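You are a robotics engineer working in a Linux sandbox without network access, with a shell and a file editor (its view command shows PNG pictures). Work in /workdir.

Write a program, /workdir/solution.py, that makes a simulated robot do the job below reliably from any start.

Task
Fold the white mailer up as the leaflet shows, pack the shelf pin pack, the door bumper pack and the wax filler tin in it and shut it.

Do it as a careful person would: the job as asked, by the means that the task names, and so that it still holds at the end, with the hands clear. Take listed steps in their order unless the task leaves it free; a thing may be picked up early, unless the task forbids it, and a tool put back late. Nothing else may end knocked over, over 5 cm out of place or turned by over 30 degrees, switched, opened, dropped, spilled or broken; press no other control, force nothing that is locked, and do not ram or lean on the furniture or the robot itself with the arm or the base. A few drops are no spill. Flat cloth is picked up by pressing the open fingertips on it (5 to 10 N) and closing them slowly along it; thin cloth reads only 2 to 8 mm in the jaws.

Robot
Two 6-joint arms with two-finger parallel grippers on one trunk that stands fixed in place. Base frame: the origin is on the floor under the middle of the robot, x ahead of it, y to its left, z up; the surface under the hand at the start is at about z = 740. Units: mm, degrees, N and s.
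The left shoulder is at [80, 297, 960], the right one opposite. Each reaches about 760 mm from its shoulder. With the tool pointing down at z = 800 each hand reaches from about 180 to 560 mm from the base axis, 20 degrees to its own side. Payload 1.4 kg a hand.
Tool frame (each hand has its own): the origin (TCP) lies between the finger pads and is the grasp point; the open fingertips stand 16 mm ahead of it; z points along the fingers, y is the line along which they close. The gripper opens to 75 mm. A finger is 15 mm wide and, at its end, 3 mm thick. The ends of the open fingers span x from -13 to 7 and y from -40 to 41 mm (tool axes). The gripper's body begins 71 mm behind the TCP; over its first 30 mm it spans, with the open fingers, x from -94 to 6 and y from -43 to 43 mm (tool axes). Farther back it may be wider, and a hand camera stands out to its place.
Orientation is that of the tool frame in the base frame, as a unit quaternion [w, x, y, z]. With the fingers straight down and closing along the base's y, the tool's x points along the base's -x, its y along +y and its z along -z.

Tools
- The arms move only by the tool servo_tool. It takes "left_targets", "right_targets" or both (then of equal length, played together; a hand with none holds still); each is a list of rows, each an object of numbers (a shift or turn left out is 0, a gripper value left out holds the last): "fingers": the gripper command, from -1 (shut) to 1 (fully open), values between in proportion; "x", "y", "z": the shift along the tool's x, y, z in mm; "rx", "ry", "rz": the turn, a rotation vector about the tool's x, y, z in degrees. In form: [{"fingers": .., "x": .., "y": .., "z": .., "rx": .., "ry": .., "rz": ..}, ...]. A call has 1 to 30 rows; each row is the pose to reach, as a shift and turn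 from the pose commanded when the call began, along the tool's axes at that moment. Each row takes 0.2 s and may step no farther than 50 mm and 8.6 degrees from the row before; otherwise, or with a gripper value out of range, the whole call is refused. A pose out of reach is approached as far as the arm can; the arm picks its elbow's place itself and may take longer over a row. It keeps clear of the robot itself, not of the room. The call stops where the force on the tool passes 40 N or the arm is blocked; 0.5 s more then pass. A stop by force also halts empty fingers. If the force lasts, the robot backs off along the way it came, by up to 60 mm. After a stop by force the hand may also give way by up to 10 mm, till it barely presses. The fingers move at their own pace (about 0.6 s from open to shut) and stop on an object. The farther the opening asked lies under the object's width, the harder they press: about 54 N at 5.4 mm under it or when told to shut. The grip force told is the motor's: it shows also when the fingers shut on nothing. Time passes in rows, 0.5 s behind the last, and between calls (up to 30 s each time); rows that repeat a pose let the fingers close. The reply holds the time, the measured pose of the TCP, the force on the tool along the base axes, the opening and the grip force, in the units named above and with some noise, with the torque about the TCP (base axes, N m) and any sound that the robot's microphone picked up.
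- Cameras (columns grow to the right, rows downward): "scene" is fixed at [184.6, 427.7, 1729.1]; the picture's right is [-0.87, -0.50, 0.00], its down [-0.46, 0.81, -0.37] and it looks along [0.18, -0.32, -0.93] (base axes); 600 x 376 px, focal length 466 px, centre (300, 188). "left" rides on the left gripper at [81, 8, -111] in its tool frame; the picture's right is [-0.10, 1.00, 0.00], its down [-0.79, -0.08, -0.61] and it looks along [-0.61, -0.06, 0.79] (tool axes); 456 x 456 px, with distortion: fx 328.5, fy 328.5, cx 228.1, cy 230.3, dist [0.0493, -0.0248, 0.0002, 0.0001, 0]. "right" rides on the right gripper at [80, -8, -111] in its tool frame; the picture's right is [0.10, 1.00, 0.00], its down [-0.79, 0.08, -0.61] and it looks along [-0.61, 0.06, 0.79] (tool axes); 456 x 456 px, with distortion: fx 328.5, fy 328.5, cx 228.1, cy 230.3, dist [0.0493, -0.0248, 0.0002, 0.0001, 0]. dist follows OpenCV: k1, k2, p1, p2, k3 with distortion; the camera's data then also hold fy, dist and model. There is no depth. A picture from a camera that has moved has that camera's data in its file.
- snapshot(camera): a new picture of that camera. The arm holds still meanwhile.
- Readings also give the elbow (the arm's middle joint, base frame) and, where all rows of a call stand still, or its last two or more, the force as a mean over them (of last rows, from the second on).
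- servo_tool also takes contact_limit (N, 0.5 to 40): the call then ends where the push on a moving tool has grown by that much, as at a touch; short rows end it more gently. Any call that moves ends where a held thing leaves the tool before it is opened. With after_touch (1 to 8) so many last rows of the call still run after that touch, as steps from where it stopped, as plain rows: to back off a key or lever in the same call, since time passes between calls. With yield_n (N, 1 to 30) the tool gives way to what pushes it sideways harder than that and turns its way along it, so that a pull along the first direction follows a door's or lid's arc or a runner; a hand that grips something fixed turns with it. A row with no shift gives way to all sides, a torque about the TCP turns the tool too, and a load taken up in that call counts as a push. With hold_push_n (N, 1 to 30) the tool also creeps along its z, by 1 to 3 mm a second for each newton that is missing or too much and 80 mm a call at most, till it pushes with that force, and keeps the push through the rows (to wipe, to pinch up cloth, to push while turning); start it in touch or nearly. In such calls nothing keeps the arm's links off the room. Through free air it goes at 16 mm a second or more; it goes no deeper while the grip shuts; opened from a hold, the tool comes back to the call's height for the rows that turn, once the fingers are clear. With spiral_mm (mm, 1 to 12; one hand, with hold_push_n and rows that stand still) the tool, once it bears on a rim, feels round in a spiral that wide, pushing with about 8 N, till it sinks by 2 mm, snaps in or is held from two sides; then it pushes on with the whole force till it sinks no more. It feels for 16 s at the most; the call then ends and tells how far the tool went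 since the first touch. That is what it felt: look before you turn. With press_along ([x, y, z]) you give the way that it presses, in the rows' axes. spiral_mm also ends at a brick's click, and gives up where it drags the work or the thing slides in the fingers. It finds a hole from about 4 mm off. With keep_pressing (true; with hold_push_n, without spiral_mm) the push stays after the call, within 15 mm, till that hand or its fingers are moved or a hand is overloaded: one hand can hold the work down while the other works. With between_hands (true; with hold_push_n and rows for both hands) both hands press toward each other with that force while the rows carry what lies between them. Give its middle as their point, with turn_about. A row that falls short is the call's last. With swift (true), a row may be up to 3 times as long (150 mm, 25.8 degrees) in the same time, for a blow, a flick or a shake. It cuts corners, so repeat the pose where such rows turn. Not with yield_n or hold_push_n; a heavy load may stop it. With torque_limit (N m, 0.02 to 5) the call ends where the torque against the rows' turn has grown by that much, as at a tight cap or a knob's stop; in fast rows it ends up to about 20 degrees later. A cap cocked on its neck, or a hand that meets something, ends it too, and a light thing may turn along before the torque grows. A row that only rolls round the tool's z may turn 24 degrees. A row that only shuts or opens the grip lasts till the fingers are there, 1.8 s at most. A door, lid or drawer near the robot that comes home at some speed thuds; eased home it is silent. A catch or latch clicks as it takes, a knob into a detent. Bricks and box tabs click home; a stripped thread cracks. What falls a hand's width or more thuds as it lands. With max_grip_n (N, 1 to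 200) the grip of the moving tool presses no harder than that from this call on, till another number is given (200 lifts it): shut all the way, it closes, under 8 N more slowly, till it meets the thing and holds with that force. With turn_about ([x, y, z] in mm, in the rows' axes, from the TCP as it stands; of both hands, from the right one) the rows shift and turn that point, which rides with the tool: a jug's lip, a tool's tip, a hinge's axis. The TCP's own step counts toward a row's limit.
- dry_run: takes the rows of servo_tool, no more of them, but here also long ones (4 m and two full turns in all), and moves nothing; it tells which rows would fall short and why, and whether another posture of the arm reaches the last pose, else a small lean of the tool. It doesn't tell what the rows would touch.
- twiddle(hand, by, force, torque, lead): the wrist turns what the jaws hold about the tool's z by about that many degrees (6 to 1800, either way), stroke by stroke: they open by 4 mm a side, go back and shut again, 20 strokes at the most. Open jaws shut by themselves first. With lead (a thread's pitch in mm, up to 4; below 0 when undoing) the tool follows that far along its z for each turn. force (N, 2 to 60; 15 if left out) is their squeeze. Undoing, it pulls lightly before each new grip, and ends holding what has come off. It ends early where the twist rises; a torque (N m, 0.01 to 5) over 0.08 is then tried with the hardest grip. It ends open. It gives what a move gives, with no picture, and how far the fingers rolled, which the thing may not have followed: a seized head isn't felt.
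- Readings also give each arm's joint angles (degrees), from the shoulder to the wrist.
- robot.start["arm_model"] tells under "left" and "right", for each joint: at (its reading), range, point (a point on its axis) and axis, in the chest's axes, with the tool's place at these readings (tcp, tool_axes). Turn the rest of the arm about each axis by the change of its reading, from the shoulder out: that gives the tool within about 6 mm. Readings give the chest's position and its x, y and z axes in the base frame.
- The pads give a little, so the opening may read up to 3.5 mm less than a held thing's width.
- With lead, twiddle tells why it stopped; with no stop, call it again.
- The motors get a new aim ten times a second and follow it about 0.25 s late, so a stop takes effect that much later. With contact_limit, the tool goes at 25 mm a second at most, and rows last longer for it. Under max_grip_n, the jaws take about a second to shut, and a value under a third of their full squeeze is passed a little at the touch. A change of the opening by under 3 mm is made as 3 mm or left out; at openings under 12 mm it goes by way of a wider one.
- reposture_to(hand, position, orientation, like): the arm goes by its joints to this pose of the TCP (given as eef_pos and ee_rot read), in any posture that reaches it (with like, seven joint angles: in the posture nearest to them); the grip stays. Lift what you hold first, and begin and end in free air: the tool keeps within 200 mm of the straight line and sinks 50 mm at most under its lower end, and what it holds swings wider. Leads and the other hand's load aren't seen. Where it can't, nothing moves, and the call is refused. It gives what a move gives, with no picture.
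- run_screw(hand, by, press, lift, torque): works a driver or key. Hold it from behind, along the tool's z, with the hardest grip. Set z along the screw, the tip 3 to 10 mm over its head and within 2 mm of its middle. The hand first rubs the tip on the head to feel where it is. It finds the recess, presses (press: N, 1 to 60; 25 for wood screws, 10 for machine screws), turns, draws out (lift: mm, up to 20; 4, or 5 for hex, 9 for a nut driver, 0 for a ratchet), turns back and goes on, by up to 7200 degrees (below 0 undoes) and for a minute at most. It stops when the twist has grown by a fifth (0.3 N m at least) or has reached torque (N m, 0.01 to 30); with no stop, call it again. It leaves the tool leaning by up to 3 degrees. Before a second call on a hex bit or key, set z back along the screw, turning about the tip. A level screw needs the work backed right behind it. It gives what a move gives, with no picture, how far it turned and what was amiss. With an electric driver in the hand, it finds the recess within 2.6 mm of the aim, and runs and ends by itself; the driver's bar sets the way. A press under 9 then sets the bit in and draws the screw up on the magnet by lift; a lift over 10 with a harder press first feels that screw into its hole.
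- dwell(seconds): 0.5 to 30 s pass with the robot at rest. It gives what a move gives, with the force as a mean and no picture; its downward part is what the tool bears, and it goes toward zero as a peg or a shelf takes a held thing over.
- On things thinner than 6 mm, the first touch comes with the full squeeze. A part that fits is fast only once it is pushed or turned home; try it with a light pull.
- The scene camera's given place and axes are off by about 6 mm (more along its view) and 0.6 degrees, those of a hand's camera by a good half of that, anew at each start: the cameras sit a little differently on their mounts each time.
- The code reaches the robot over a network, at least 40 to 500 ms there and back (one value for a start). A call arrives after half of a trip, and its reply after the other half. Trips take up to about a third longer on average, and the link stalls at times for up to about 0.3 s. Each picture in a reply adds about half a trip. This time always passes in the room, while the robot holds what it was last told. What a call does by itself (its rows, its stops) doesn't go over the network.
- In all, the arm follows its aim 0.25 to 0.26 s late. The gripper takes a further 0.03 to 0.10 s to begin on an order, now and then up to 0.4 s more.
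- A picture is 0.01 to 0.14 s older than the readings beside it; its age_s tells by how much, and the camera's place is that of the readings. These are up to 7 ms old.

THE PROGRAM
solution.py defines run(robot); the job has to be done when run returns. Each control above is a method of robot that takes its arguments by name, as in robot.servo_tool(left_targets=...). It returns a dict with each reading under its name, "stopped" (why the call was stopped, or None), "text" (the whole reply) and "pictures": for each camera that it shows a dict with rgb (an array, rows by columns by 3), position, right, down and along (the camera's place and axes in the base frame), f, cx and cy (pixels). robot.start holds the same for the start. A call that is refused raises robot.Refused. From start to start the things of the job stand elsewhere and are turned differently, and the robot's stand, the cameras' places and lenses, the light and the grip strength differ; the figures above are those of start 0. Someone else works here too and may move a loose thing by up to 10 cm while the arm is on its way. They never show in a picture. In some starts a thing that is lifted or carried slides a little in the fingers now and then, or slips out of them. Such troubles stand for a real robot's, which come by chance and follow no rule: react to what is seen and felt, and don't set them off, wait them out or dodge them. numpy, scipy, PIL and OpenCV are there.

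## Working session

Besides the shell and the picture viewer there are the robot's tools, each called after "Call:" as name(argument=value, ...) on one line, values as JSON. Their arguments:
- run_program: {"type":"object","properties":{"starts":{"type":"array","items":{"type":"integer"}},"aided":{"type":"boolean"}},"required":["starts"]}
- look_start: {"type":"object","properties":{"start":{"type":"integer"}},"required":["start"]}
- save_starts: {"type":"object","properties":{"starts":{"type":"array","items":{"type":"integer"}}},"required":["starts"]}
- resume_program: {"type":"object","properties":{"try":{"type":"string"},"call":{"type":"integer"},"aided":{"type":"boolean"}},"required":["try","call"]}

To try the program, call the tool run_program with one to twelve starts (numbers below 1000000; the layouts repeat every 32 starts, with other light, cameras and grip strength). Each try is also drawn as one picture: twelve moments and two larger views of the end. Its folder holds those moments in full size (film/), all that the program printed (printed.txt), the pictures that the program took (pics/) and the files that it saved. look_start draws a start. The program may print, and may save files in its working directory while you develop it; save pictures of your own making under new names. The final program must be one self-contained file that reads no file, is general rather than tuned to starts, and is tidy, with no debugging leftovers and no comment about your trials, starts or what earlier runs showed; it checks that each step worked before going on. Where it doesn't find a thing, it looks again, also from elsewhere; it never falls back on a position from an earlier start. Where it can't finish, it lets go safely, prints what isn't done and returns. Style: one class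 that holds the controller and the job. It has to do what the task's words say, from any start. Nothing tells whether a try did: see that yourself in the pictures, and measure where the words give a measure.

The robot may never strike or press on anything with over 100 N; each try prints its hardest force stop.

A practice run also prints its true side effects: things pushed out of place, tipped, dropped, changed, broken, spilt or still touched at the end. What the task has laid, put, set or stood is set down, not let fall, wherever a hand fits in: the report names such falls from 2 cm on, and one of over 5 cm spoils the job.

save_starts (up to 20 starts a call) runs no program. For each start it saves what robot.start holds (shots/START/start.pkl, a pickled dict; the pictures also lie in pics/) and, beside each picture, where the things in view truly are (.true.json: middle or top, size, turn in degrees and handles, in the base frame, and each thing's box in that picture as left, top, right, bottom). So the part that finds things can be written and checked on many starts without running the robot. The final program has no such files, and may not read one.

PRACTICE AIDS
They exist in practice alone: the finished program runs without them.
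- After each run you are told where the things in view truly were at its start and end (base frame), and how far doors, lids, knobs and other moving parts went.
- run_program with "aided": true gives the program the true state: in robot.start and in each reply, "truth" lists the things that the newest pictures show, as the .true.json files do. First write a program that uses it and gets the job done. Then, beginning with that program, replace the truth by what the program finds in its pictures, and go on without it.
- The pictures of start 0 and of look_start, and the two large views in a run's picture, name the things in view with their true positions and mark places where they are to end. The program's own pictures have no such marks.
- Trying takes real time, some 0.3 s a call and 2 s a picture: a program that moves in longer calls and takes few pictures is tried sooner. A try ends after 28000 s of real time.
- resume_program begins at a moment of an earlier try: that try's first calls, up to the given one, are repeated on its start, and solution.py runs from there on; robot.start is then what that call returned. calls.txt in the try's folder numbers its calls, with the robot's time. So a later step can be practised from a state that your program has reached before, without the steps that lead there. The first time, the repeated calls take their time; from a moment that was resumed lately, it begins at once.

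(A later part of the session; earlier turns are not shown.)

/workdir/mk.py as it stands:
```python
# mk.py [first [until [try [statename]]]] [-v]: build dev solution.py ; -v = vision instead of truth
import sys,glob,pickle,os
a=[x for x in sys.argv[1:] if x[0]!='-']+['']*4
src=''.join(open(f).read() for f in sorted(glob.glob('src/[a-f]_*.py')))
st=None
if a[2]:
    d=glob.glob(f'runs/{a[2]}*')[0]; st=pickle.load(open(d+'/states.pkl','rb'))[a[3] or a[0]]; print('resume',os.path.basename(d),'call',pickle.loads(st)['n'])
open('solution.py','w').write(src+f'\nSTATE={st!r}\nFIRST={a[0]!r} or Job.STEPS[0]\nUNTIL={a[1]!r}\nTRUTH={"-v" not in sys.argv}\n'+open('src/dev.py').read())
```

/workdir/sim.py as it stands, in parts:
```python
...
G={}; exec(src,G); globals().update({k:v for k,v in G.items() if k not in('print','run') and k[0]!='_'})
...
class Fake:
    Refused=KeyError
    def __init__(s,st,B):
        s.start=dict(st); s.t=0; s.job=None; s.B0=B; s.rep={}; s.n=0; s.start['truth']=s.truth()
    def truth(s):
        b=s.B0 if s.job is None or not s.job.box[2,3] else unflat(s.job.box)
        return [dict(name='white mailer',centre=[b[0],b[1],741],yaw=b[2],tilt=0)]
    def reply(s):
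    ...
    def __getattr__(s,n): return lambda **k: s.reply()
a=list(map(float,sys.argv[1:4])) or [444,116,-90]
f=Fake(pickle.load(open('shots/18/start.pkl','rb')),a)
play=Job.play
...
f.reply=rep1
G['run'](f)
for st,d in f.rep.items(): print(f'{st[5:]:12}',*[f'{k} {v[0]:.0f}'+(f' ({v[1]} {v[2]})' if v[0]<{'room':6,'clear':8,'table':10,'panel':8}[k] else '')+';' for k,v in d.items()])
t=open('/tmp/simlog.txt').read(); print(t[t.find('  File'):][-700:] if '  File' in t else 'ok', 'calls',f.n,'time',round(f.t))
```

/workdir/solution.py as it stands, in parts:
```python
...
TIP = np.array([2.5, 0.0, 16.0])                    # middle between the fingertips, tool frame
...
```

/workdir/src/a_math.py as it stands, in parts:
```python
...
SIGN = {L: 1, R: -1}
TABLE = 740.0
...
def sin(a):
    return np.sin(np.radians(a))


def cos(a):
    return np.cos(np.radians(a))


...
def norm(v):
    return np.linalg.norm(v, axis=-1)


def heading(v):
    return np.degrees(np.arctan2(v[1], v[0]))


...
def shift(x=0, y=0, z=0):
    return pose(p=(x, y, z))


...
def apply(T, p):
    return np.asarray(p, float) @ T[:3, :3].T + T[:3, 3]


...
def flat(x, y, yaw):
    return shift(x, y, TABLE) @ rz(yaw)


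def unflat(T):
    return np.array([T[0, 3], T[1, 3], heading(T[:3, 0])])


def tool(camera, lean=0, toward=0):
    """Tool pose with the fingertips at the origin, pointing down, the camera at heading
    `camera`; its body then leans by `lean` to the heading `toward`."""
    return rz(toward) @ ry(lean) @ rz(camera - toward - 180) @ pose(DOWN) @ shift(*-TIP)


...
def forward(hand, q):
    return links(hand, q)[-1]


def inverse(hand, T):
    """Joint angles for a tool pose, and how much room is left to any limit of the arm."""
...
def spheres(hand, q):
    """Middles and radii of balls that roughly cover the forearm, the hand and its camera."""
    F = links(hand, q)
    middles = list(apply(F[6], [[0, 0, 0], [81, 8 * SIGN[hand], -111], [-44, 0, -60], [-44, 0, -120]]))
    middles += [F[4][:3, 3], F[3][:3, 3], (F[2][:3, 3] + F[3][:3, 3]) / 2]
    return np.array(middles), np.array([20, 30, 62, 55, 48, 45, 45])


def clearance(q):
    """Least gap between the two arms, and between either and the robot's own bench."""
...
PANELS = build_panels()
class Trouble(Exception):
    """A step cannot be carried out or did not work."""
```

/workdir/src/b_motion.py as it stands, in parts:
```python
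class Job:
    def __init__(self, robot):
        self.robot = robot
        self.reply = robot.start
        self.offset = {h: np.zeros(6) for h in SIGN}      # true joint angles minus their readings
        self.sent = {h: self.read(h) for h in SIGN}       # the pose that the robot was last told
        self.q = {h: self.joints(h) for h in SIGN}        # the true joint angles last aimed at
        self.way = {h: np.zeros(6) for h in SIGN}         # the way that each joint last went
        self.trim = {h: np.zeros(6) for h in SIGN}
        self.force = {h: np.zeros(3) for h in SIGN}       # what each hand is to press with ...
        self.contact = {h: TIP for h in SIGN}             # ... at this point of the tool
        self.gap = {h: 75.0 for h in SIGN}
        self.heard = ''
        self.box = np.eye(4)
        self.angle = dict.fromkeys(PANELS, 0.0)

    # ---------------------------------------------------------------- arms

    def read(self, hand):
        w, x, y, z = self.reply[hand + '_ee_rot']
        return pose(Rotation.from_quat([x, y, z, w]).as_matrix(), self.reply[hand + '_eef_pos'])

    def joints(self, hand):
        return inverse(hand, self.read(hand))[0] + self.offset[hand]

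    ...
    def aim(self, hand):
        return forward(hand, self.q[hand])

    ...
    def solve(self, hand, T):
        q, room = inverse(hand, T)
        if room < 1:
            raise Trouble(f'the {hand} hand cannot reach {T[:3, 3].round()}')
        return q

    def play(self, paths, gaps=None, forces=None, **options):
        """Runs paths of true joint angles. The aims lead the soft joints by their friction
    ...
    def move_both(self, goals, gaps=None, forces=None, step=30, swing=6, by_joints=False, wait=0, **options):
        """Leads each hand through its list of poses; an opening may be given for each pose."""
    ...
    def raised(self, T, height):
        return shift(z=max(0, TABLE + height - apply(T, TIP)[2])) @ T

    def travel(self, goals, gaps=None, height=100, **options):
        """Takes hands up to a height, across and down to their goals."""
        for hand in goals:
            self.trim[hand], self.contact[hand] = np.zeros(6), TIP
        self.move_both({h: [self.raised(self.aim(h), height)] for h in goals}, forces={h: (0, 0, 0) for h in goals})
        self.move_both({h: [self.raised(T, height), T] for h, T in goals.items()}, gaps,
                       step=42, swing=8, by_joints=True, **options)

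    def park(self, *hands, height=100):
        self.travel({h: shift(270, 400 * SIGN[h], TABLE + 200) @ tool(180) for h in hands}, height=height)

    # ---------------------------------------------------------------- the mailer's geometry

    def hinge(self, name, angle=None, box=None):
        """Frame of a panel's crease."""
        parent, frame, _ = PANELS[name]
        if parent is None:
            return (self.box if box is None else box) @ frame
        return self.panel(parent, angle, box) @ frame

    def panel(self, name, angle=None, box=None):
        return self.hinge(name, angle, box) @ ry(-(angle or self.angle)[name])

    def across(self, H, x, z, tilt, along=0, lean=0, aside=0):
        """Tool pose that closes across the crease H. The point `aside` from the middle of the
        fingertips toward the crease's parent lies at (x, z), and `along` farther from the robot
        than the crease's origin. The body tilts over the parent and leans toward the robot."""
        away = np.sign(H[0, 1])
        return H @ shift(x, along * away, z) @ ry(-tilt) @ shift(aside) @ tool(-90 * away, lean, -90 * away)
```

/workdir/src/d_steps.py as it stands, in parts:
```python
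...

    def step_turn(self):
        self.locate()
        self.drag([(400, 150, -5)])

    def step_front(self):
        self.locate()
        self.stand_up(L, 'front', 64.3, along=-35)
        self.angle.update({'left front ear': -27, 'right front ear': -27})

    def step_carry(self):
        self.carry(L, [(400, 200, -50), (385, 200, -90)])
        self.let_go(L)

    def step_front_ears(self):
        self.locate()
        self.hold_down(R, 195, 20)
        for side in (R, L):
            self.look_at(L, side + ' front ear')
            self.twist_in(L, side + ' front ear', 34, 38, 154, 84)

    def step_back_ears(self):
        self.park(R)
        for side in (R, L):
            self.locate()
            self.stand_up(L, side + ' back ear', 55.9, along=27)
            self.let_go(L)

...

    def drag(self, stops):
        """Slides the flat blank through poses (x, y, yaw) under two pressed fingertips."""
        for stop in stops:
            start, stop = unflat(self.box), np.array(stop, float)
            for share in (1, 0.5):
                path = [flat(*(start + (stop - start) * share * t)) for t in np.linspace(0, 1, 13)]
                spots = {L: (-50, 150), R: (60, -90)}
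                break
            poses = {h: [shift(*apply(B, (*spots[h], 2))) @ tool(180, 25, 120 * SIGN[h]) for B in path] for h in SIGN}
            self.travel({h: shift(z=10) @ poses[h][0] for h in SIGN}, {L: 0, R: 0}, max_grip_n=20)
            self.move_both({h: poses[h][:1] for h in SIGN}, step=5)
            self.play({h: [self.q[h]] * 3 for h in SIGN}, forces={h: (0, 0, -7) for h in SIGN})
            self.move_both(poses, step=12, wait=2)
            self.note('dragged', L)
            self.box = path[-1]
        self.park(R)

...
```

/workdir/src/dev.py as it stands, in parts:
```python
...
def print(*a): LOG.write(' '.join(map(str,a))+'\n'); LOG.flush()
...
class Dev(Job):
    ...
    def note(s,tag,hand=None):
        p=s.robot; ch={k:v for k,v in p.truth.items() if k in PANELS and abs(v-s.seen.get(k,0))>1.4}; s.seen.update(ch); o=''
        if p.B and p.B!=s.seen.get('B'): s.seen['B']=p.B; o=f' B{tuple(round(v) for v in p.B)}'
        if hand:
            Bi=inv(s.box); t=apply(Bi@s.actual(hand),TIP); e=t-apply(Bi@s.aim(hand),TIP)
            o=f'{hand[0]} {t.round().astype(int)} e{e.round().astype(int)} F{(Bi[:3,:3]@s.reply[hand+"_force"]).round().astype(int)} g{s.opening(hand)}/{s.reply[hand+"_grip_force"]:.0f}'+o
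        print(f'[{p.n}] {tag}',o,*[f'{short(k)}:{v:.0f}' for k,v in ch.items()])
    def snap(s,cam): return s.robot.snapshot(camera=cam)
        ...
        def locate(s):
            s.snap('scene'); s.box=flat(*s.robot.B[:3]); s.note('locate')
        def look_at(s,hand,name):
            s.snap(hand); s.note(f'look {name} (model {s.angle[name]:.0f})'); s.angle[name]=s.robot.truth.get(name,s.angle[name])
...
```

```bash
cd /workdir && cat lay.py | head -60; cat vis0.py; cat t7.py; ls v | head -50; ls runs
```

```text
from vis0 import *
import json,glob
L=[]
for s in range(32):
    th={}
    for f in glob.glob(f'shots/{s}/pics/*.true.json'):
        for t in json.load(open(f))['things']: th.setdefault(t['name']+(str(t.get('centre')) if 'mailer' not in t['name'] and t['name'] not in('shelf pin pack','door bumper pack','wax filler tin') else ''),t)
    L.append(th)
if __name__=='__main__':
    ims=[]
    for s,th in enumerate(L):
        im=np.full((270,300,3),255,np.uint8); px=lambda P:np.c_[150+(-np.asarray(P)[:,1]+100)*.3,270-(np.asarray(P)[:,0]-0)*.3].astype(np.int32)
        for n,t in th.items():
            if n=='white mailer':
                B=pose(Rz(t['yaw']),t['centre']); o=np.array([p for q in OUT[:-4] for p in q]); o=np.r_[o,o[::-1]*[-1,1]]
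                cv2.polylines(im,[px(ap(B,np.c_[o,o[:,0]*0]))],True,(0,0,0),1); cv2.putText(im,f"{s}: {t['centre'][0]:.0f},{t['centre'][1]:.0f} {t['yaw']:.0f}",(2,12),0,.45,(0,0,200))
            elif 'mailer' not in n and 'size' in t and 'centre' in t:
                B=pose(Rz(t.get('yaw',0)),t['centre']); a,b=np.array(t['size'][:2])/2
                col={'shelf':(255,0,0),'door ':(0,140,255),'wax f':(0,160,0)}.get(n[:5],(120,120,120))
                cv2.fillPoly(im,[px(ap(B,[[a,b,0],[-a,b,0],[-a,-b,0],[a,-b,0]]))],col)
        for y in(300,-300): cv2.circle(im,tuple(map(int,px([[60,y]])[0])),5,(0,0,255),-1)
        cv2.rectangle(im,(0,0),(299,269),(200,200,200)); ims.append(im)
    cv2.imwrite('v/a.png',np.vstack([np.hstack(ims[i:i+6]+[ims[0]*0]*(6-len(ims[i:i+6]))) for i in range(0,32,6)]))
from lib import *
def campose(p): return pose(np.c_[p['right'],p['down'],p['along']],p['position'])
def ortho(T):
    U,_,V=np.linalg.svd(T[:3,:3]); return pose(U@V,T[:3,3])
def project(p,C,P):
    """C: pose of model in camera frame"""
    Q=ap(C,P); z=np.maximum(Q[...,2],1e-3); x=Q[...,0]/z; y=Q[...,1]/z
    if 'dist' in p:
        k1,k2,p1,p2,k3=p['dist']; r2=np.minimum(x*x+y*y,2.0); g=1+k1*r2+k2*r2*r2+k3*r2**3
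        x,y=x*g+2*p1*x*y+p2*(r2+2*x*x),y*g+p1*(r2+2*y*y)+2*p2*x*y
    return np.stack([p['f']*x+p['cx'],p.get('fy',p['f'])*y+p['cy']],-1)
def rect(p,C,xr,yr,res,z=0):
    X,Y=np.meshgrid(np.arange(xr[0],xr[1],1/res),np.arange(yr[1],yr[0],-1/res))
    uv=project(p,C,np.stack([X,Y,X*0+z],-1)).astype(np.float32)
    return cv2.remap(p['rgb'],uv[...,0],uv[...,1],cv2.INTER_CUBIC)
from scipy.ndimage import map_coordinates
def sample_edges(polys,step=4.0):
    P=[];N=[]
    for poly in polys:
        poly=np.array(poly,float)
        for a,b in zip(poly[:-1],poly[1:]):
            L=np.linalg.norm(b-a)
            if L<5: continue
            n=max(1,int(L/step)); t=(b-a)/L
            for s in (np.arange(n)+.5)/n:
                for m in (1,-1):
                    q=a+(b-a)*s; P.append([m*q[0],q[1],0]); N.append([m*t[1],-t[0],0])
    return np.array(P),np.array(N)
def exp6(x): return pose(Rot.from_rotvec(x[3:]).as_matrix(),x[:3])
def edge_find(g,uv,n2,rng):
    s=np.arange(-rng-2,rng+2.01,0.5)
    S=uv[:,None]+n2[:,None]*s[None,:,None]
    t2=np.c_[-n2[:,1],n2[:,0]]
    v=sum(map_coordinates(g,[S[...,1]+k*t2[:,None,1],S[...,0]+k*t2[:,None,0]],order=1,mode='nearest') for k in(-1,0,1))/3
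    d=(v[:,:-4]-v[:,4:]); ss=s[2:-2]
    dd=d*(1-0.4*(ss/(rng+1))**2)
    k=np.clip(dd.argmax(1),1,len(ss)-2); i=np.arange(len(k))
    a,b,c=d[i,k-1],d[i,k],d[i,k+1]
    off=ss[k]+0.5*np.clip(0.5*(a-c)/np.minimum(a-2*b+c,-1e-6),-1,1)
    return off,b,v[i,np.maximum(k-1,0)]
def fit_pose(p,C,P,N,ranges=(25,18,12,8,5,3,2,2)):
    g=p['rgb'].astype(np.float32).mean(2); g=cv2.GaussianBlur(g,(0,0),0.6)
    white=np.percentile(g,85)
    dark=cv2.dilate(cv2.morphologyEx((g<0.42*white).astype(np.uint8),cv2.MORPH_OPEN,np.ones((11,11))),np.ones((9,9)))
    dark[215:,:]|=cv2.dilate(dark,np.ones((7,7)))[215:]
    for rng in ranges:
        uv=project(p,C,P); n2=project(p,C,P+np.cross([0,0,1],N)*0.5)-uv; n2=np.c_[n2[:,1],-n2[:,0]]; n2/=np.linalg.norm(n2,axis=1)[:,None]
        n2*=np.sign(((project(p,C,P+N*.5)-uv)*n2).sum(1))[:,None]
        ok=(uv>4).all(1)&(uv<np.array(g.shape[::-1])-5).all(1)&(ap(C,P)[:,2]>20)
        off,st,inn=edge_find(g,uv,n2,rng)
        hit=np.clip((uv+n2*off[:,None]).astype(int),0,455)
        ok&=(st>0.08*white)&(inn>0.65*white)&(dark[hit[:,1],hit[:,0]]==0)
        J=np.stack([((project(p,C@exp6(np.eye(6)[k]*e),P)-uv)*n2).sum(1)/e for k,e in enumerate([.01]*3+[1e-4]*3)],1)[ok]
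        r=off[ok]; x=np.zeros(6)
        for it in range(8):
            w=1/(1+((r-J@x)/(0.25*rng))**2)
            x=np.linalg.solve(J.T@(J*w[:,None])+np.diag([1e-2]*3+[1e3]*3)*rng/5,J.T@(w*r))
        C=C@exp6(x)
    return C,ok,off,uv,dark
OUT=[[(11,-125.8),(89,-125.8)],[(91,-123.9),(121.5,-121.7),(145.9,-108.2),(145.9,-68)],[(147,-62.7),(157,-62.7)],[(160,-58.7),(226.3,-55.7),(226.3,-46)],[(226.3,-19),(226.3,19)],[(226.3,46),(226.3,55.7),(160,58.7)],[(157,62.7),(147,62.7)],[(145.9,68),(145.9,108.2),(121.5,121.7),(100,123.3)],
 [(100,134),(110,142),(120,153.5),(130,168.5),(137,180),(137,219.8),(84,238.4)],[(77,248),(76.2,283)],[(56,303.2),(0,303.2)],[(83.8,20),(83.8,44.5)],[(88.2,44.5),(88.2,20)],[(83.8,-44.5),(83.8,-20)],[(88.2,-20),(88.2,-44.5)]]
CAM={'left':None,'right':None}
def find_tip(p,guess):
    """apex of the dark finger near guess"""
    S=4; x0,y0=int(guess[0])-20,int(guess[1])-22
    g=p['rgb'][y0:y0+48,x0:x0+41].astype(np.float32).mean(2)
    g=cv2.resize(cv2.GaussianBlur(g,(0,0),.5),None,fx=S,fy=S,interpolation=cv2.INTER_CUBIC)
    lo=np.percentile(g[-10*S:],12); hi=np.median(g[:14*S])
    if hi<lo*1.5+10: return None
    n,lab=cv2.connectedComponents(cv2.morphologyEx((g<(lo+hi)/2).astype(np.uint8),cv2.MORPH_OPEN,np.ones((7,7))))
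    b=lab[-1][lab[-1]>0]
    if not len(b): return None
    ys,xs=np.nonzero(lab==np.bincount(b).argmax()); t=ys.min()
    w=[(ys==t+k*S).sum()/S for k in(3,10)]
    return np.array([x0+(xs[ys<t+2*S].mean()+.5)/S-.5,y0+t/S-.5]),w
def ray(p,uv):
    K=np.array([[p['f'],0,p['cx']],[0,p.get('fy',p['f']),p['cy']],[0,0,1]])
    n=cv2.undistortPoints(np.asarray(uv,float).reshape(-1,1,2),K,np.asarray(p.get('dist',np.zeros(5)),float)).reshape(-1,2)
    return np.c_[n,np.ones(len(n))]
from vis0 import *
from scipy.optimize import least_squares
exec(open('t3.py').read().split('def grav')[1].split('for o in obs')[0].join(['def grav','']))
obs=pickle.load(open('v/obs18.pkl','rb'))
B=pose(Rz(-90.3),[444.4,116,743])
u=np.array([1,1,1,.01745,.01745,.01745])
tips={'left':[[136.8,199.5],[316.2,184.2],[225,192]],'right':[[142.9,175],[316.2,190],[230.6,182.8]]}
for tx in (4,6.5):
 TP=np.array([[tx,-39,16],[tx,39,16],[tx,0,16.]])
 for h in obs:
  for o in obs[h]: o['g']=grav(h,o['q'])
  for sag in (0,1):
    M0=obs[h][0]['M']
    def model(x,o): return inv(fk(h,o['q']+x[:6]+x[12:18]*o['d']+x[18:24]*(o['g']-[0,8,5,.4,0,0]))@M0@exp6(x[6:12]*u))@B@exp6(x[24:30]*u)
    sig=np.r_[[2]*6,[3]*3,[.4]*3,[.3]+[.01]*5,np.array([.001,.2,.2,1,1,1])*(sag+1e-3),[.4,.4,.1,.01,.01,.3]]
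    def res(x): return np.concatenate([((project(o['p'],model(x,o),o['P'])-o['uv'])*o['n']).sum(1)[::4]*.5 for o in obs[h]]+[x/sig,(project(obs[h][0]['p'],inv(M0@exp6(x[6:12]*u)),TP)-tips[h]).ravel()*3])
    s=least_squares(res,np.zeros(30),x_scale=sig); print(tx,h,(2*np.std(s.fun)).round(2),s.x.reshape(5,6).round(2).tolist(),s.fun[-6:]/3)
a.png
b.png
mos.npy
obs.pkl
obs18.pkl
003_start0
004_start18
005_start18
006_start18
007_start18
008_start18
009_start18
010_start18
011_start18
012_start18
013_start18
014_start18
015_start18
016_start18
017_start18
018_start18
019_start18
020_start18
021_start18
022_start18
023_start18
024_start18
```

View /workdir/start0/pics/000_scene.png

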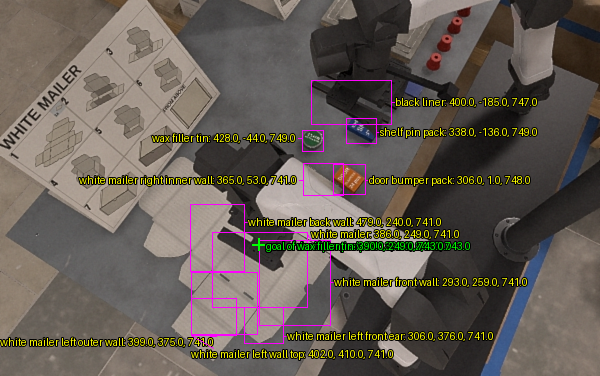

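```bash
cd /workdir && python3 lay.py && python3 -c "
from lay import *
for s,th in enumerate(L):
    m=th['white mailer']; print(s,[round(v) for v in m['centre'][:2]],round(m['yaw']),*[(n[:3],[round(v) for v in th[n]['centre'][:2]]) for n in('shelf pin pack','door bumper pack','wax filler tin') if n in th])
"
```

```text
0 [386, 249] -96 ('she', [338, -136]) ('doo', [306, 1]) ('wax', [428, -44])
1 [377, 117] -64 ('she', [639, -49]) ('doo', [555, -133]) ('wax', [351, -133])
2 [385, 131] -88 ('she', [647, -148]) ('doo', [521, -132]) ('wax', [406, -170])
3 [333, 212] -89 ('she', [434, -118]) ('doo', [235, -15]) ('wax', [268, -110])
4 [451, 244] -112 ('she', [502, -16]) ('doo', [634, -28]) ('wax', [381, -123])
5 [416, 228] -142 ('she', [336, -6]) ('doo', [561, -108]) ('wax', [290, -115])
6 [397, 219] -47 ('she', [405, -57]) ('doo', [619, -42]) ('wax', [307, -12])
7 [521, 139] 40 ('she', [424, -130]) ('doo', [589, -86]) ('wax', [267, -66])
8 [546, 96] 24 ('she', [578, -115]) ('doo', [357, -129]) ('wax', [366, -211])
9 [476, 113] -71 ('she', [548, -201]) ('doo', [669, -42]) ('wax', [645, -194])
10 [398, 58] -95 ('she', [619, -182]) ('doo', [500, -169]) ('wax', [375, -257])
11 [381, 138] -106 ('she', [522, -171]) ('doo', [425, -126]) ('wax', [296, -186])
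12 [421, 178] -62 ('she', [484, -104]) ('doo', [611, -32]) ('wax', [359, -113])
13 [445, 102] -90 ('she', [454, -191]) ('doo', [672, -137]) ('wax', [756, -98])
14 [416, 202] -109 ('she', [367, -90]) ('doo', [626, -73]) ('wax', [469, -40])
15 [466, 229] -132 ('she', [570, -86]) ('doo', [680, -159]) ('wax', [383, -91])
16 [425, 143] -45 ('she', [467, -141]) ('doo', [654, -86]) ('wax', [633, -196])
17 [451, 139] -70 ('she', [515, -158]) ('doo', [647, -22]) ('wax', [412, -134])
18 [444, 116] -90 ('she', [561, -162]) ('doo', [611, -77]) ('wax', [370, -177])
19 [418, 91] -116 ('she', [673, -225]) ('doo', [581, -214]) ('wax', [438, -181])
20 [349, 124] -113 ('she', [578, -256]) ('doo', [556, -160]) ('wax', [365, -166])
21 [446, 241] -79 ('she', [372, -35]) ('doo', [633, 1]) ('wax', [584, -85])
22 [391, 195] -118 ('she', [437, -78]) ('doo', [349, -131]) ('wax', [672, -63])
23 [324, 100] -94 ('she', [340, -174]) ('doo', [541, -128]) ('wax', [458, -142])
24 [401, 188] -149 ('she', [498, -143]) ('doo', [499, -223]) ('wax', [347, -154])
25 [471, 123] -71 ('she', [579, -210]) ('doo', [691, -38]) ('wax', [398, -149])
26 [433, 180] -92 ('she', [597, -18]) ('doo', [563, -112]) ('wax', [439, -119])
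27 [443, 181] 18 ('she', [458, -64]) ('doo', [559, -52]) ('wax', [337, -95])
28 [383, 93] -84 ('she', [497, -212]) ('doo', [647, -149]) ('wax', [355, -234])
29 [462, 302] -123 ('she', [681, -37]) ('doo', [489, 47])
30 [321, 85] -103 ('she', [410, -210]) ('doo', [581, -145]) ('wax', [260, -222])
31 [365, 203] -77 ('she', [431, -122]) ('doo', [585, -14]) ('wax', [311, -108])
```

View /workdir/v/a.png

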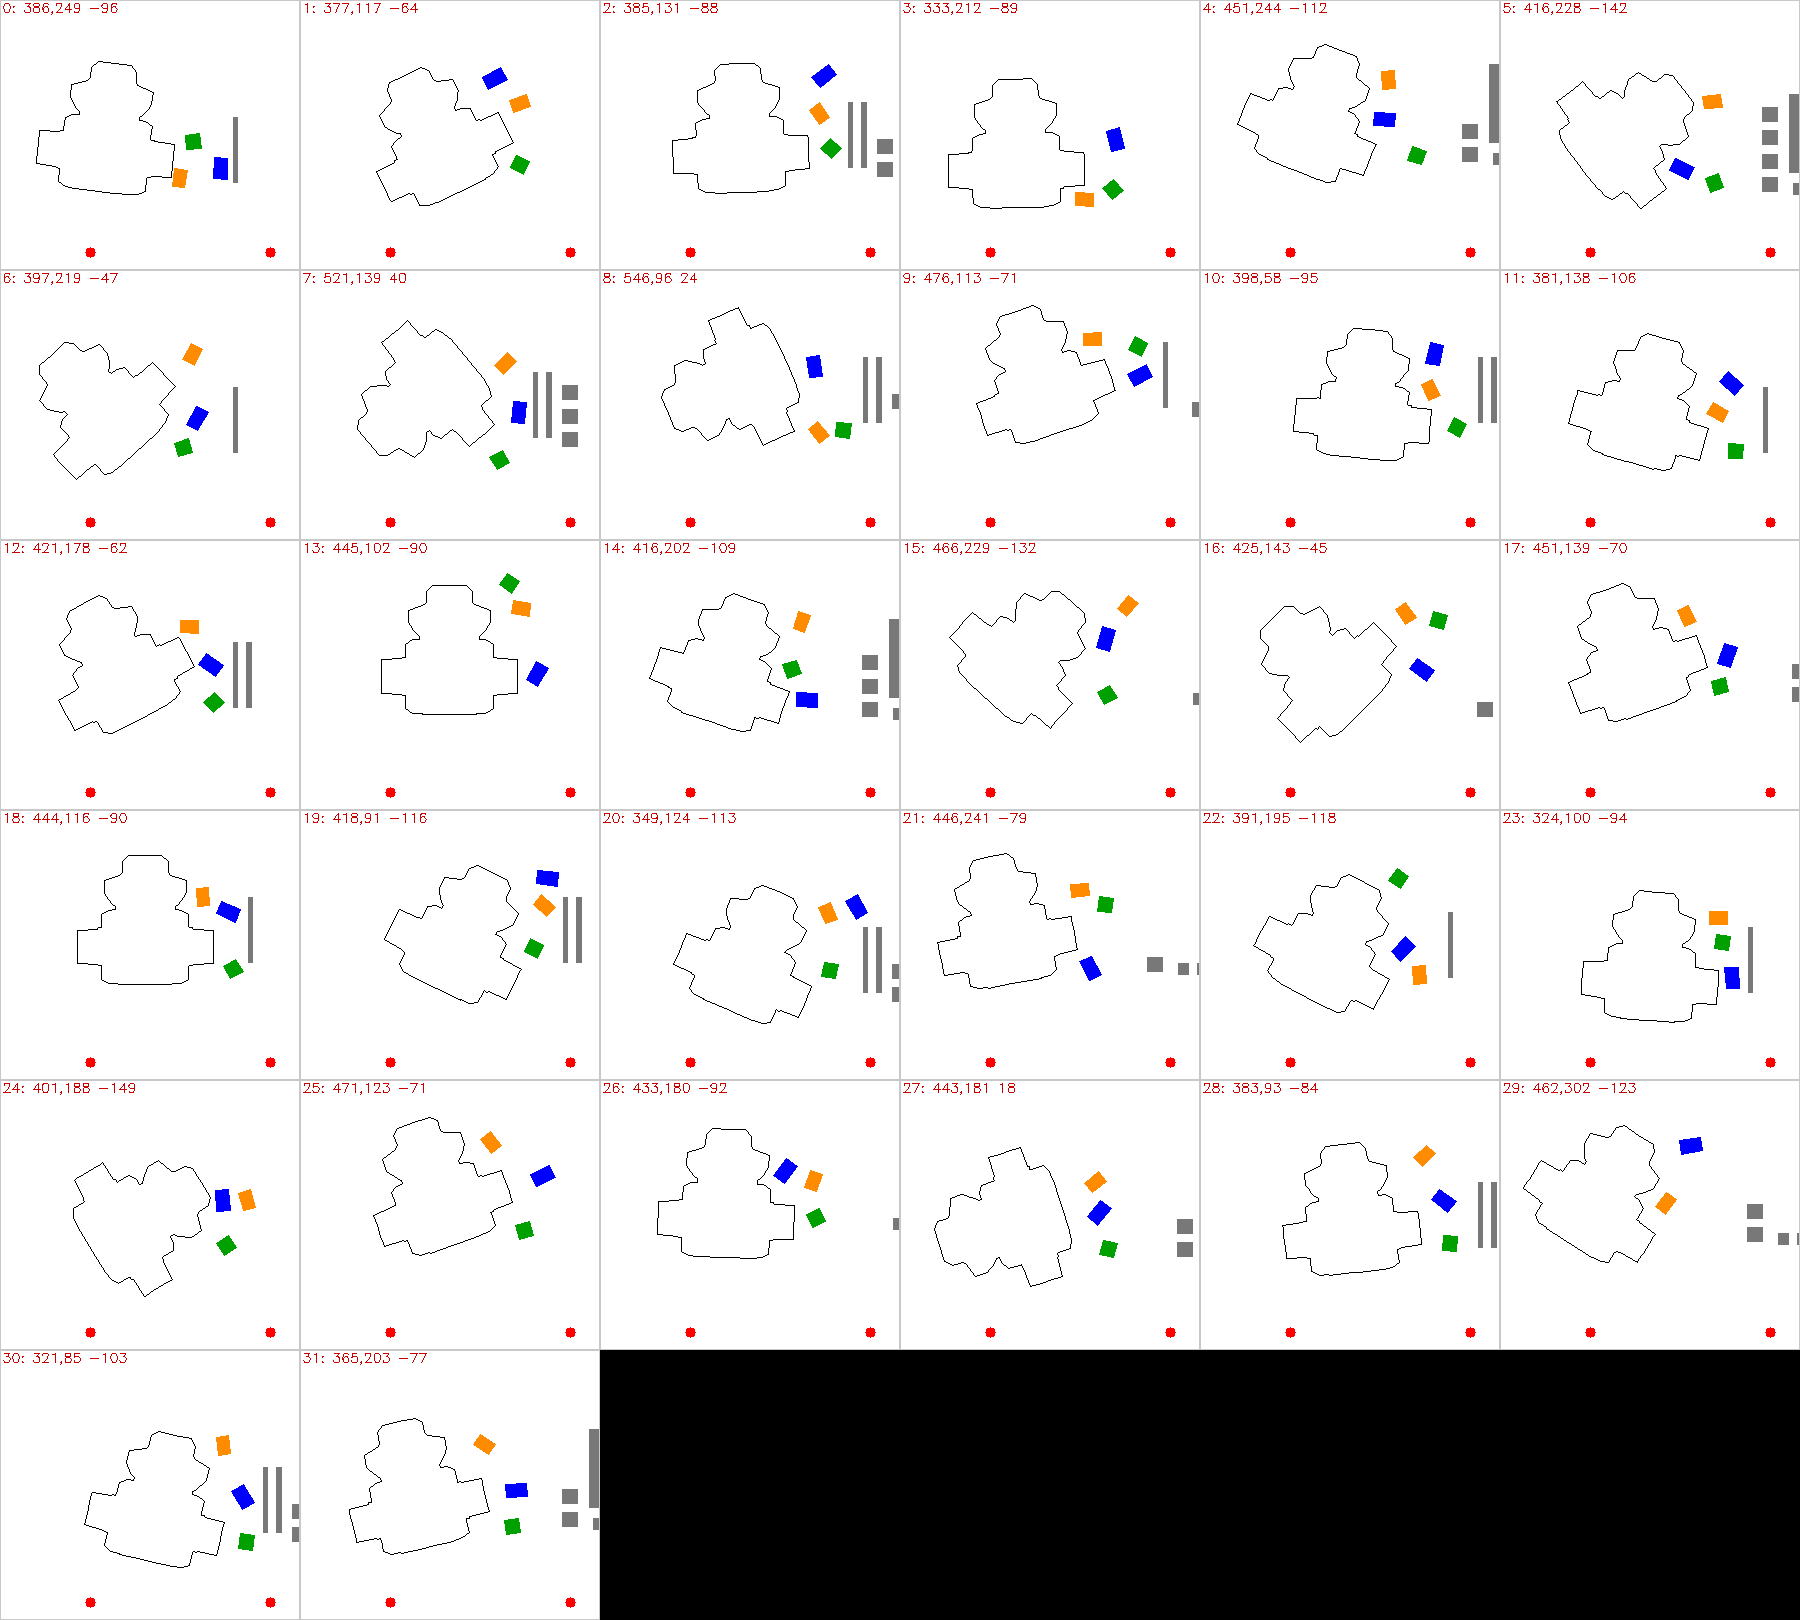

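```bash
cd /workdir && python3 - <<'EOF'
s=open('src/d_steps.py').read()
i=s.index('    def drag(self, stops):'); j=s.index('    STEPS =')
s=s[:i]+'''    def footprint(self, box):
        """Outlines of all panels, seen from above."""
        return [apply(self.panel(name, box=box), np.c_[outline, np.zeros(len(outline))])[:, :2]
                for name, (_, _, outline) in PANELS.items()]

    def route(self, stops):
        """Poses that lead the mailer through stops (x, y, yaw), kept between the robot's bench
        and whatever stands at the back of the table."""
        path, at = [], unflat(self.box)
        for stop in stops:
            change = np.array(stop) - at
            n = int(max(abs(change[2]) / 8, norm(change[:2]) / 25)) + 1
            for x, y, yaw in at + np.outer(np.arange(1, n + 1) / n, change):
                xs = np.vstack(self.footprint(flat(0, 0, yaw)))[:, 0]
                path.append(flat(np.clip(x, 176 - xs.min(), self.far - xs.max()), y, yaw))
            at = at + change
        return path

    def room(self, path):
        """How near the mailer comes to the middle of a loose thing along a path."""
        return min([-cv2.pointPolygonTest(outline.astype(np.float32), (float(x), float(y)), True)
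                    for box in path for outline in self.footprint(box) for x, y, _ in self.things.values()] + [999])

    def pointing(self, hand, p):
        """Tool pose that points down at p and leans toward the shoulder as far as the reach calls for."""
        back = np.array([60, 300 * SIGN[hand]]) - p[:2]
        return shift(*p) @ tool(heading(back) - 70 * SIGN[hand], np.interp(norm(back), [330, 680], [0, 52]), heading(back))

    def drag(self, path):
        """Slides the flat blank along as much of a path as two pressed fingertips can do at one go."""
        path, options = [self.box] + path, {}
        spots = [(x, y) for x in (-200, -125, -60, 0, 60, 125, 200) for y in (-95, -30, 30, 95, 185, 270)
                 if abs(x) <= (200 if abs(y) < 50 else 125 if y < 100 else 60 if y < 200 else 0)]
        for hand in SIGN:
            options[hand] = []
            for spot in spots:
                poses, balls = [], []
                for p in (apply(box, (*spot, 2)) for box in path):
                    q, room = inverse(hand, self.pointing(hand, p))
                    if room < 6 or clearance({hand: q}) < 10 or p[0] < self.near + 15 or p[1] > self.left - 15:
                        break
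                    poses.append(forward(hand, q))
                    balls.append(spheres(hand, q))
                options[hand].append((np.array(spot), poses, balls))
        best = (0, 0, None)
        for a, left, left_balls in options[L]:
            for b, right, right_balls in options[R]:
                gaps = [(norm(p[:, None] - q) - r[:, None] - s).min() for (p, r), (q, s) in zip(left_balls, right_balls)]
                n = np.argmax(np.array(gaps + [0]) < 15)
                best = max(best, (n, -abs(norm(a - b) - 240) - norm(a + b - (0, 90)) / 4, {L: left[:n], R: right[:n]}),
                           key=lambda choice: choice[:2])
        n, _, poses = best
        if n < 2:
            raise Trouble('the hands find no hold to slide the blank')
        self.travel({h: shift(z=12) @ poses[h][0] for h in SIGN}, {L: 0, R: 0}, max_grip_n=20)
        self.move_both({h: poses[h][:1] for h in SIGN}, step=5)
        self.play({h: [self.q[h]] * 3 for h in SIGN}, forces={h: (0, 0, -7) for h in SIGN})
        self.note('pressed', L)
        self.move_both({h: poses[h][1:] for h in SIGN}, step=14, wait=2)
        self.note('dragged', L)
        self.note('dragged', R)
        self.play({h: [self.joints(h)] * 2 for h in SIGN}, forces={h: (0, 0, 0) for h in SIGN})
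        self.box = path[n - 1]

'''+s[j:]
i=s.index('    def step_turn(self):'); j=s.index('    def step_front(self):')
s=s[:i]+'''    def step_turn(self):
        """Turns the blank till its front wall lies to the right, where the left hand can fold it."""
        self.locate()
        corners = np.vstack(self.footprint(self.box))
        self.near, self.far, self.left = corners[:, 0].min(), max(corners[:, 0].max(), 685), max(corners[:, 1].max(), 340)
        for _ in range(6):
            x, y, yaw = unflat(self.box)
            goal_x = max(410, self.near + 70)
            for goal_y in np.arange(150, self.left - 85, 10):
                goal_yaw = np.interp(goal_y, [150, 300], [-5, 20])
                stops = [(x, goal_y, yaw)] * int(goal_y > y + 10) + [(goal_x, goal_y, goal_yaw)]
                if self.room(self.route(stops)) > min(48, self.room([self.box]) - 2):
                    break
            self.note(f'goal {goal_x:.0f} {goal_y:.0f} {goal_yaw:.0f} room {self.room(self.route(stops)):.0f}')
            if abs(x - goal_x) < 20 and abs(y - goal_y) < 30 and abs(yaw - goal_yaw) < 8:
                return self.park(R)
            self.drag(self.route(stops))
            self.travel({h: self.raised(self.aim(h), 100) for h in SIGN})
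            self.locate()
        raise Trouble('the blank does not turn')

'''+s[j:]
open('src/d_steps.py','w').write(s)
s=open('src/b_motion.py').read()
s=s.replace("        self.angle = dict.fromkeys(PANELS, 0.0)\n","        self.angle = dict.fromkeys(PANELS, 0.0)\n        self.things = {}                                  # name: (x, y, yaw) of what is still to be packed\n        self.near = self.far = self.left = 0              # how far the table is known to be free\n")
open('src/b_motion.py','w').write(s)
s=open('src/dev.py').read()
s=s.replace("s.snap('scene'); s.box=flat(*s.robot.B[:3]); s.note('locate')","s.snap('scene'); s.box=flat(*s.robot.B[:3]); s.note('locate')\n            s.things={k:(*t['centre'][:2],t.get('yaw',0)) for k,t in s.robot.truth.items() if k in('shelf pin pack','door bumper pack','wax filler tin')}")
open('src/dev.py','w').write(s)
s=open('sim.py').read()
s=s.replace("return [dict(name='white mailer',centre=[b[0],b[1],741],yaw=b[2],tilt=0)]","return [dict(name='white mailer',centre=[b[0],b[1],741],yaw=b[2],tilt=0)]+s.items")
s=s.replace("def __init__(s,st,B):\n","def __init__(s,st,B,items):\n        s.items=items\n")
s=s.replace("""a=list(map(float,sys.argv[1:4])) or [444,116,-90]
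f=Fake(pickle.load(open('shots/18/start.pkl','rb')),a)""","""import json,glob
N=int((sys.argv+[18])[1]); th={t['name']:t for g in glob.glob(f'shots/{N}/pics/*.true.json') for t in json.load(open(g))['things']}
f=Fake(pickle.load(open(f'shots/{N}/start.pkl','rb')),[*th['white mailer']['centre'][:2],th['white mailer']['yaw']],[t for k,t in th.items() if k in('shelf pin pack','door bumper pack','wax filler tin')])""")
open('sim.py','w').write(s)
EOF
python3 mk.py turn front && time python3 sim.py && cat /tmp/simlog.txt
```

```text
turn         clear -26 (drag:648 ); room 18; table 37;
ok calls 12 time 25
== turn [0] t=0
[1] locate  B(444, 116, -90, 0)
[1] goal 410 150 -5 room 54 
[5] pressed l [ 60 185   2] e[0 0 0] F[0 0 0] g2.2/0
[6] dragged l [-213   42    2] e[0 0 0] F[0 0 0] g2.2/0
[6] dragged r [ -9 -96   2] e[0 0 0] F[0 1 0] g2.2/0
[10] locate  B(410, 150, -5, 0)
[10] goal 410 150 -5 room 125 
== front [12] t=25
[13] last 
real	0m1.154s
user	0m1.186s
sys	0m0.086s
```

```bash
cd /workdir && sed -n 646,649p solution.py && cat > /tmp/t.py <<'EOF'
import sys; sys.argv=['sim.py','18']
src=open('sim.py').read().replace("G['run'](f)","""
oc=Fake.check
def ck(s,Q,g,t):
    q=dict(s.job.q)
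    for i in range(len(next(iter(Q.values())))):
        q.update({h:Q[h][i] for h in Q}); print(s.n,round(clearance(q)),*[apply(forward(h,q[h]),TIP).round() for h in q],*[round(clearance({h:q[h]})) for h in q])
    oc(s,Q,g,t)
Fake.check=ck
G['run'](f)""")
exec(src)
EOF
python3 /tmp/t.py | head -40
```

```text
        if n < 2:
            raise Trouble('the hands find no hold to slide the blank')
        self.travel({h: shift(z=12) @ poses[h][0] for h in SIGN}, {L: 0, R: 0}, max_grip_n=20)
        self.move_both({h: poses[h][:1] for h in SIGN}, step=5)
0 131 [305. 126. 935.] [ 308. -122.  935.] 157 160
1 106 [324. 122. 926.] [ 319. -110.  926.] 168 164
1 82 [344. 117. 917.] [331. -97. 917.] 180 169
1 58 [364. 113. 909.] [342. -83. 909.] 179 174
1 34 [384. 109. 900.] [353. -69. 901.] 179 170
1 13 [405. 105. 892.] [363. -53. 893.] 183 169
1 -6 [426. 101. 884.] [373. -36. 885.] 190 170
1 -20 [448.  97. 877.] [383. -18. 878.] 201 174
1 -26 [469.  93. 870.] [391.   1. 872.] 216 179
1 -22 [491.  89. 864.] [399.  21. 866.] 233 187
1 -13 [512.  84. 859.] [405.  41. 860.] 252 184
1 -2 [533.  80. 854.] [410.  62. 855.] 273 179
1 14 [553.  75. 849.] [414.  84. 851.] 280 173
1 20 [573.  70. 846.] [417. 107. 847.] 276 167
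1 11 [593.  66. 843.] [417. 130. 844.] 272 159
1 6 [611.  61. 841.] [417. 153. 842.] 268 150
1 6 [629.  56. 840.] [414. 176. 840.] 263 141
1 10 [631.  55. 811.] [415. 178. 811.] 251 135
1 15 [631.  55. 782.] [415. 178. 782.] 239 124
1 22 [629.  56. 754.] [414. 176. 754.] 227 116
2 23 [629.  56. 750.] [414. 176. 750.] 226 115
2 23 [629.  56. 746.] [414. 176. 746.] 224 113
2 24 [629.  56. 742.] [414. 176. 742.] 223 112
3 24 [629.  56. 742.] [414. 176. 742.] 223 112
3 24 [629.  56. 742.] [414. 176. 742.] 223 112
3 24 [629.  56. 742.] [414. 176. 742.] 223 112
4 28 [629.  64. 742.] [414. 184. 742.] 224 111
4 32 [629.  73. 742.] [414. 193. 742.] 226 109
4 36 [629.  82. 742.] [414. 201. 742.] 228 108
4 38 [629.  90. 742.] [414. 210. 742.] 229 106
4 44 [630. 103. 742.] [408. 208. 742.] 232 102
4 52 [631. 115. 742.] [401. 205. 742.] 234 98
4 59 [631. 128. 742.] [397. 203. 742.] 236 95
4 67 [632. 141. 742.] [393. 200. 742.] 238 93
4 74 [630. 155. 742.] [388. 197. 742.] 240 90
4 81 [628. 168. 742.] [384. 193. 742.] 242 88
4 85 [625. 181. 742.] [379. 190. 742.] 243 85
4 82 [621. 194. 742.] [375. 186. 742.] 245 82
4 79 [616. 206. 742.] [371. 182. 742.] 246 79
4 76 [611. 219. 742.] [368. 178. 742.] 247 76
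```

```bash
cd /workdir && python3 - <<'EOF'
s=open('src/d_steps.py').read()
s=s.replace("""                gaps = [(norm(p[:, None] - q) - r[:, None] - s).min() for (p, r), (q, s) in zip(left_balls, right_balls)]
""","""                gaps = [min((norm(p[:, None] - q) - r[:, None] - s).min(), p[0, 1] - q[0, 1] - 60)
                        for (p, r), (q, s) in zip(left_balls, right_balls)]
""")
open('src/d_steps.py','w').write(s)
s=open('src/b_motion.py').read()
i=s.index('    def travel(self'); j=s.index('    # ---------------------------------------------------------------- the mailer')
s=s[:i]+'''    def travel(self, goals, gaps=None, height=100, **options):
        """Takes hands up to a height, across and down to their goals; round by their own
        sides where the direct way is too narrow."""
        for hand in goals:
            self.trim[hand], self.contact[hand] = np.zeros(6), TIP
        if any(norm(self.force[h]) or apply(self.aim(h), TIP)[2] < TABLE + height - 5 for h in goals):
            self.move_both({h: [self.raised(self.aim(h), height)] for h in goals}, forces={h: (0, 0, 0) for h in goals})
        stops = {h: [self.raised(T, height), T] for h, T in goals.items()}
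        over = {h: self.solve(h, stops[h][0]) for h in goals}
        room = [clearance({**self.q, **{h: (1 - t) * self.q[h] + t * over[h] for h in goals}}) for t in np.linspace(0, 1, 15)]
        if min(room) < min(room[0], room[-1], 8) - 3:
            stops = {h: [self.aside(h)] + stops[h] for h in goals}
        self.move_both(stops, gaps, step=42, swing=8, by_joints=True, **options)

    def aside(self, hand):
        return shift(270, 400 * SIGN[hand], TABLE + 200) @ tool(180)

    def park(self, *hands, height=100):
        self.travel({h: self.aside(h) for h in hands}, height=height)

'''+s[j:]
open('src/b_motion.py','w').write(s)
EOF
python3 mk.py turn front && for i in $(seq 0 31); do echo -n "$i: "; python3 sim.py $i | tr '\n' ' ' | cut -c1-200; grep goal /tmp/simlog.txt | cut -d' ' -f3- | tr '\n' '|'; echo; done 2>&1 | grep -v '^$'
```

```text
0: turn         clear 54; room 9; table 46; ok calls 10 time 23 
410 150 -5 room 32 |410 150 -5 room 32 |
1: turn         clear 42; room 13; table 25; ok calls 10 time 22 
410 150 -5 room 76 |410 150 -5 room 122 |
2: turn         clear 52; room 18; table 46; ok calls 10 time 22 
410 150 -5 room 76 |410 150 -5 room 150 |
3: turn         clear 27; room 18; table 46; ok calls 10 time 22 
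410 150 -5 room 64 |410 150 -5 room 69 |
4: turn         clear 33; room 7; table 23; ok calls 19 time 38 
410 260 13 room 48 |410 170 -2 room 58 |410 170 -2 room 58 |
5: turn         clear 21; room 6 (drag:658 l3); table 23; ok calls 19 time 45 
410 280 17 room 56 |410 170 -2 room 52 |410 170 -2 room 52 |
6: turn         clear 55; room 9; table 44; ok calls 10 time 20 
410 160 -3 room 52 |410 160 -3 room 52 |
7: turn         clear 23; room 11; table 23; ok calls 10 time 20 
410 150 -5 room 78 |410 150 -5 room 106 |
8: turn         clear 34; room 7; table 23; ok calls 10 time 21 
410 150 -5 room 96 |410 150 -5 room 145 |
9: turn         clear 21; room 18; table 56; ok calls 10 time 21 
410 150 -5 room 50 |410 150 -5 room 123 |
10: turn         clear 42; room 15; table 25; ok calls 11 time 25 
410 150 -5 room 69 |410 150 -5 room 186 |
11: turn         clear 40; room 18; table 23; ok calls 10 time 24 
410 160 -3 room 56 |410 150 -5 room 148 |
12: turn         clear 55; room 18; table 42; ok calls 10 time 21 
410 170 -2 room 51 |410 150 -5 room 90 |
13: turn         clear 21; room 18; table 56; ok calls 10 time 22 
410 150 -5 room 88 |410 150 -5 room 209 |
14: turn         clear 11; room 7; table 23; ok calls 19 time 37 
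410 240 10 room 52 |410 150 -5 room 58 |410 150 -5 room 58 |
15: turn         clear 42; room 8; table 25; ok calls 11 time 26 
410 150 -5 room 61 |410 150 -5 room 115 |
16: turn         clear 54; room 17; table 46; ok calls 10 time 20 
410 150 -5 room 94 |410 150 -5 room 158 |
17: turn         clear 21; room 10; table 50; ok calls 19 time 41 
410 180 0 room 54 |410 150 -5 room 98 |410 150 -5 room 98 |
18: turn         clear 21; room 18; table 56; ok calls 10 time 22 
410 150 -5 room 54 |410 150 -5 room 125 |
19: turn         clear 42; room 18; table 25; ok calls 11 time 25 
410 150 -5 room 94 |410 150 -5 room 202 |
20: turn         clear 42; room 8; table 25; ok calls 11 time 25 
410 150 -5 room 83 |410 150 -5 room 182 |
21: turn         clear 55; room 17; table 41; ok calls 10 time 23 
410 170 -2 room 53 |410 150 -5 room 62 |
22: turn         clear 32; room 16; table 23; ok calls 19 time 36 
410 210 5 room 60 |410 150 -5 room 99 |410 150 -5 room 99 |
23: turn         clear 42; room 15; table 25; ok calls 11 time 24 
410 150 -5 room 59 |410 150 -5 room 148 |
24: turn         clear 39; room 10; table 25; ok calls 11 time 26 
410 150 -5 room 63 |410 150 -5 room 160 |
25: turn         clear 21; room 12; table 56; ok calls 10 time 21 
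410 150 -5 room 69 |410 150 -5 room 128 |
26: turn         clear 21; room 11; table 33; ok calls 19 time 36 
410 210 5 room 52 |410 150 -5 room 70 |410 150 -5 room 70 |
27: turn         clear 35; room 18; table 30; ok calls 10 time 20 
410 150 -5 room 80 |410 150 -5 room 80 |
28: turn         clear 42; room 13; table 25; ok calls 10 time 23 
410 150 -5 room 110 |410 150 -5 room 205 |
29: turn         clear 20; room 14; table 23; ok calls 20 time 47 
410 330 20 room 53 |410 220 7 room 55 |410 220 7 room 55 |
30: turn         clear 42; room 6; table 25; ok calls 11 time 25 
410 150 -5 room 102 |410 150 -5 room 174 |
31: turn         clear 53; room 14; table 38; ok calls 18 time 33 
410 190 2 room 51 |410 150 -5 room 58 |410 150 -5 room 58 |
```

```bash
cd /workdir && python3 mk.py && python3 sim.py 18
```

```text
turn         clear 21; room 18; table 56;
front        clear 96; room 22; table 13;
carry        clear 97; room 41; table 121;
front_ears   clear 6 (twist_in:470 ); room 17; table 49;
back_ears    clear 119; room 2 (pinch_up:403 l3); table 24;
  File "<string>", line 728, in run
  File "<string>", line 584, in step_back_ears
  File "<string>", line 428, in stand_up
  File "<string>", line 322, in move
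  File "<string>", line 311, in move_both
  File "<string>", line 238, in solve
Trouble: the left hand cannot reach [476.  84. 775.]

[83] last 
 calls 82 time 164
```

```bash
cd /workdir && cat > /tmp/t.py <<'EOF'
import numpy as np,pickle
G={}; exec(open('src/a_math.py').read()+open('src/b_motion.py').read(),G); globals().update(G)
class F: start=pickle.load(open('shots/18/start.pkl','rb'))
j=Job(F())
for y in(170,200,260):
  j.box=flat(385,y,-90)
  for name in('right back ear','left back ear'):
    H=j.hinge(name)
    for lean in(0,10,20):
        print(y,name,lean,[round(inverse(L,j.across(H,24*cos(a),24*sin(a),a-90,27,lean))[1]) for a in(55,70,90,120,140,155)],[round(inverse(L,j.across(H,-4,0,t,27,lean,30))[1]) for t in(0,30,64)])
EOF
python3 /tmp/t.py
```

```text
170 right back ear 0 [-32, -12, 11, 35, 39, 23] [7, 32, 25]
170 right back ear 10 [-15, 6, 31, 58, 42, 26] [26, 55, 30]
170 right back ear 20 [2, 24, 51, 67, 47, 32] [46, 69, 37]
170 left back ear 0 [30, 35, 35, 20, -4, -24] [37, 26, -21]
170 left back ear 10 [51, 53, 52, 41, 22, -6] [56, 47, 10]
170 left back ear 20 [51, 68, 69, 54, 35, 23] [67, 55, 23]
200 right back ear 0 [-22, -4, 17, 37, 38, 23] [13, 35, 24]
200 right back ear 10 [-5, 15, 38, 60, 40, 25] [33, 58, 27]
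200 right back ear 20 [13, 34, 58, 65, 44, 29] [53, 67, 33]
200 left back ear 0 [26, 33, 35, 26, 7, -20] [37, 31, -11]
200 left back ear 10 [46, 51, 52, 45, 31, 9] [56, 51, 21]
200 left back ear 20 [50, 66, 68, 55, 35, 22] [67, 56, 22]
260 right back ear 0 [-9, 11, 27, 38, 35, 24] [24, 38, 24]
260 right back ear 10 [14, 30, 48, 59, 38, 23] [46, 60, 24]
260 right back ear 20 [34, 51, 66, 61, 40, 25] [67, 63, 28]
260 left back ear 0 [14, 26, 35, 33, 22, 1] [34, 37, 13]
260 left back ear 10 [35, 45, 52, 53, 37, 24] [55, 58, 24]
260 left back ear 20 [49, 63, 69, 57, 36, 21] [69, 59, 23]
```

```bash
cd /workdir && sed -i "s/self.stand_up(L, side + ' back ear', 55.9, along=27)/self.stand_up(L, side + ' back ear', 55.9, along=27, lean=18)/" src/d_steps.py && python3 mk.py && python3 sim.py 18
```

```text
turn         clear 21; room 18; table 56;
front        clear 96; room 22; table 13;
carry        clear 97; room 41; table 121;
front_ears   clear 6 (twist_in:470 ); room 17; table 49;
back_ears    clear 119; room 18; table 7 (stand_up:431 ); panel 4 (stand_up:431 l right back ear body);
right_pinch  clear 111; room 15; table 33; panel -1 (pinch_up:414 l right back ear body);
back         clear 127; room 18; table 116;
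  File "<string>", line 728, in run
  File "<string>", line 594, in step_back
  File "<string>", line 488, in raise_back
  File "<string>", line 322, in move
  File "<string>", line 311, in move_both
  File "<string>", line 238, in solve
Trouble: the left hand cannot reach [427. 290. 799.]

[132] last 
 calls 131 time 255
```

```bash
cd /workdir && python3 mk.py turn back_ears && python3 sim.py 18 | tail -1
```

```text
ok calls 59 time 122
```

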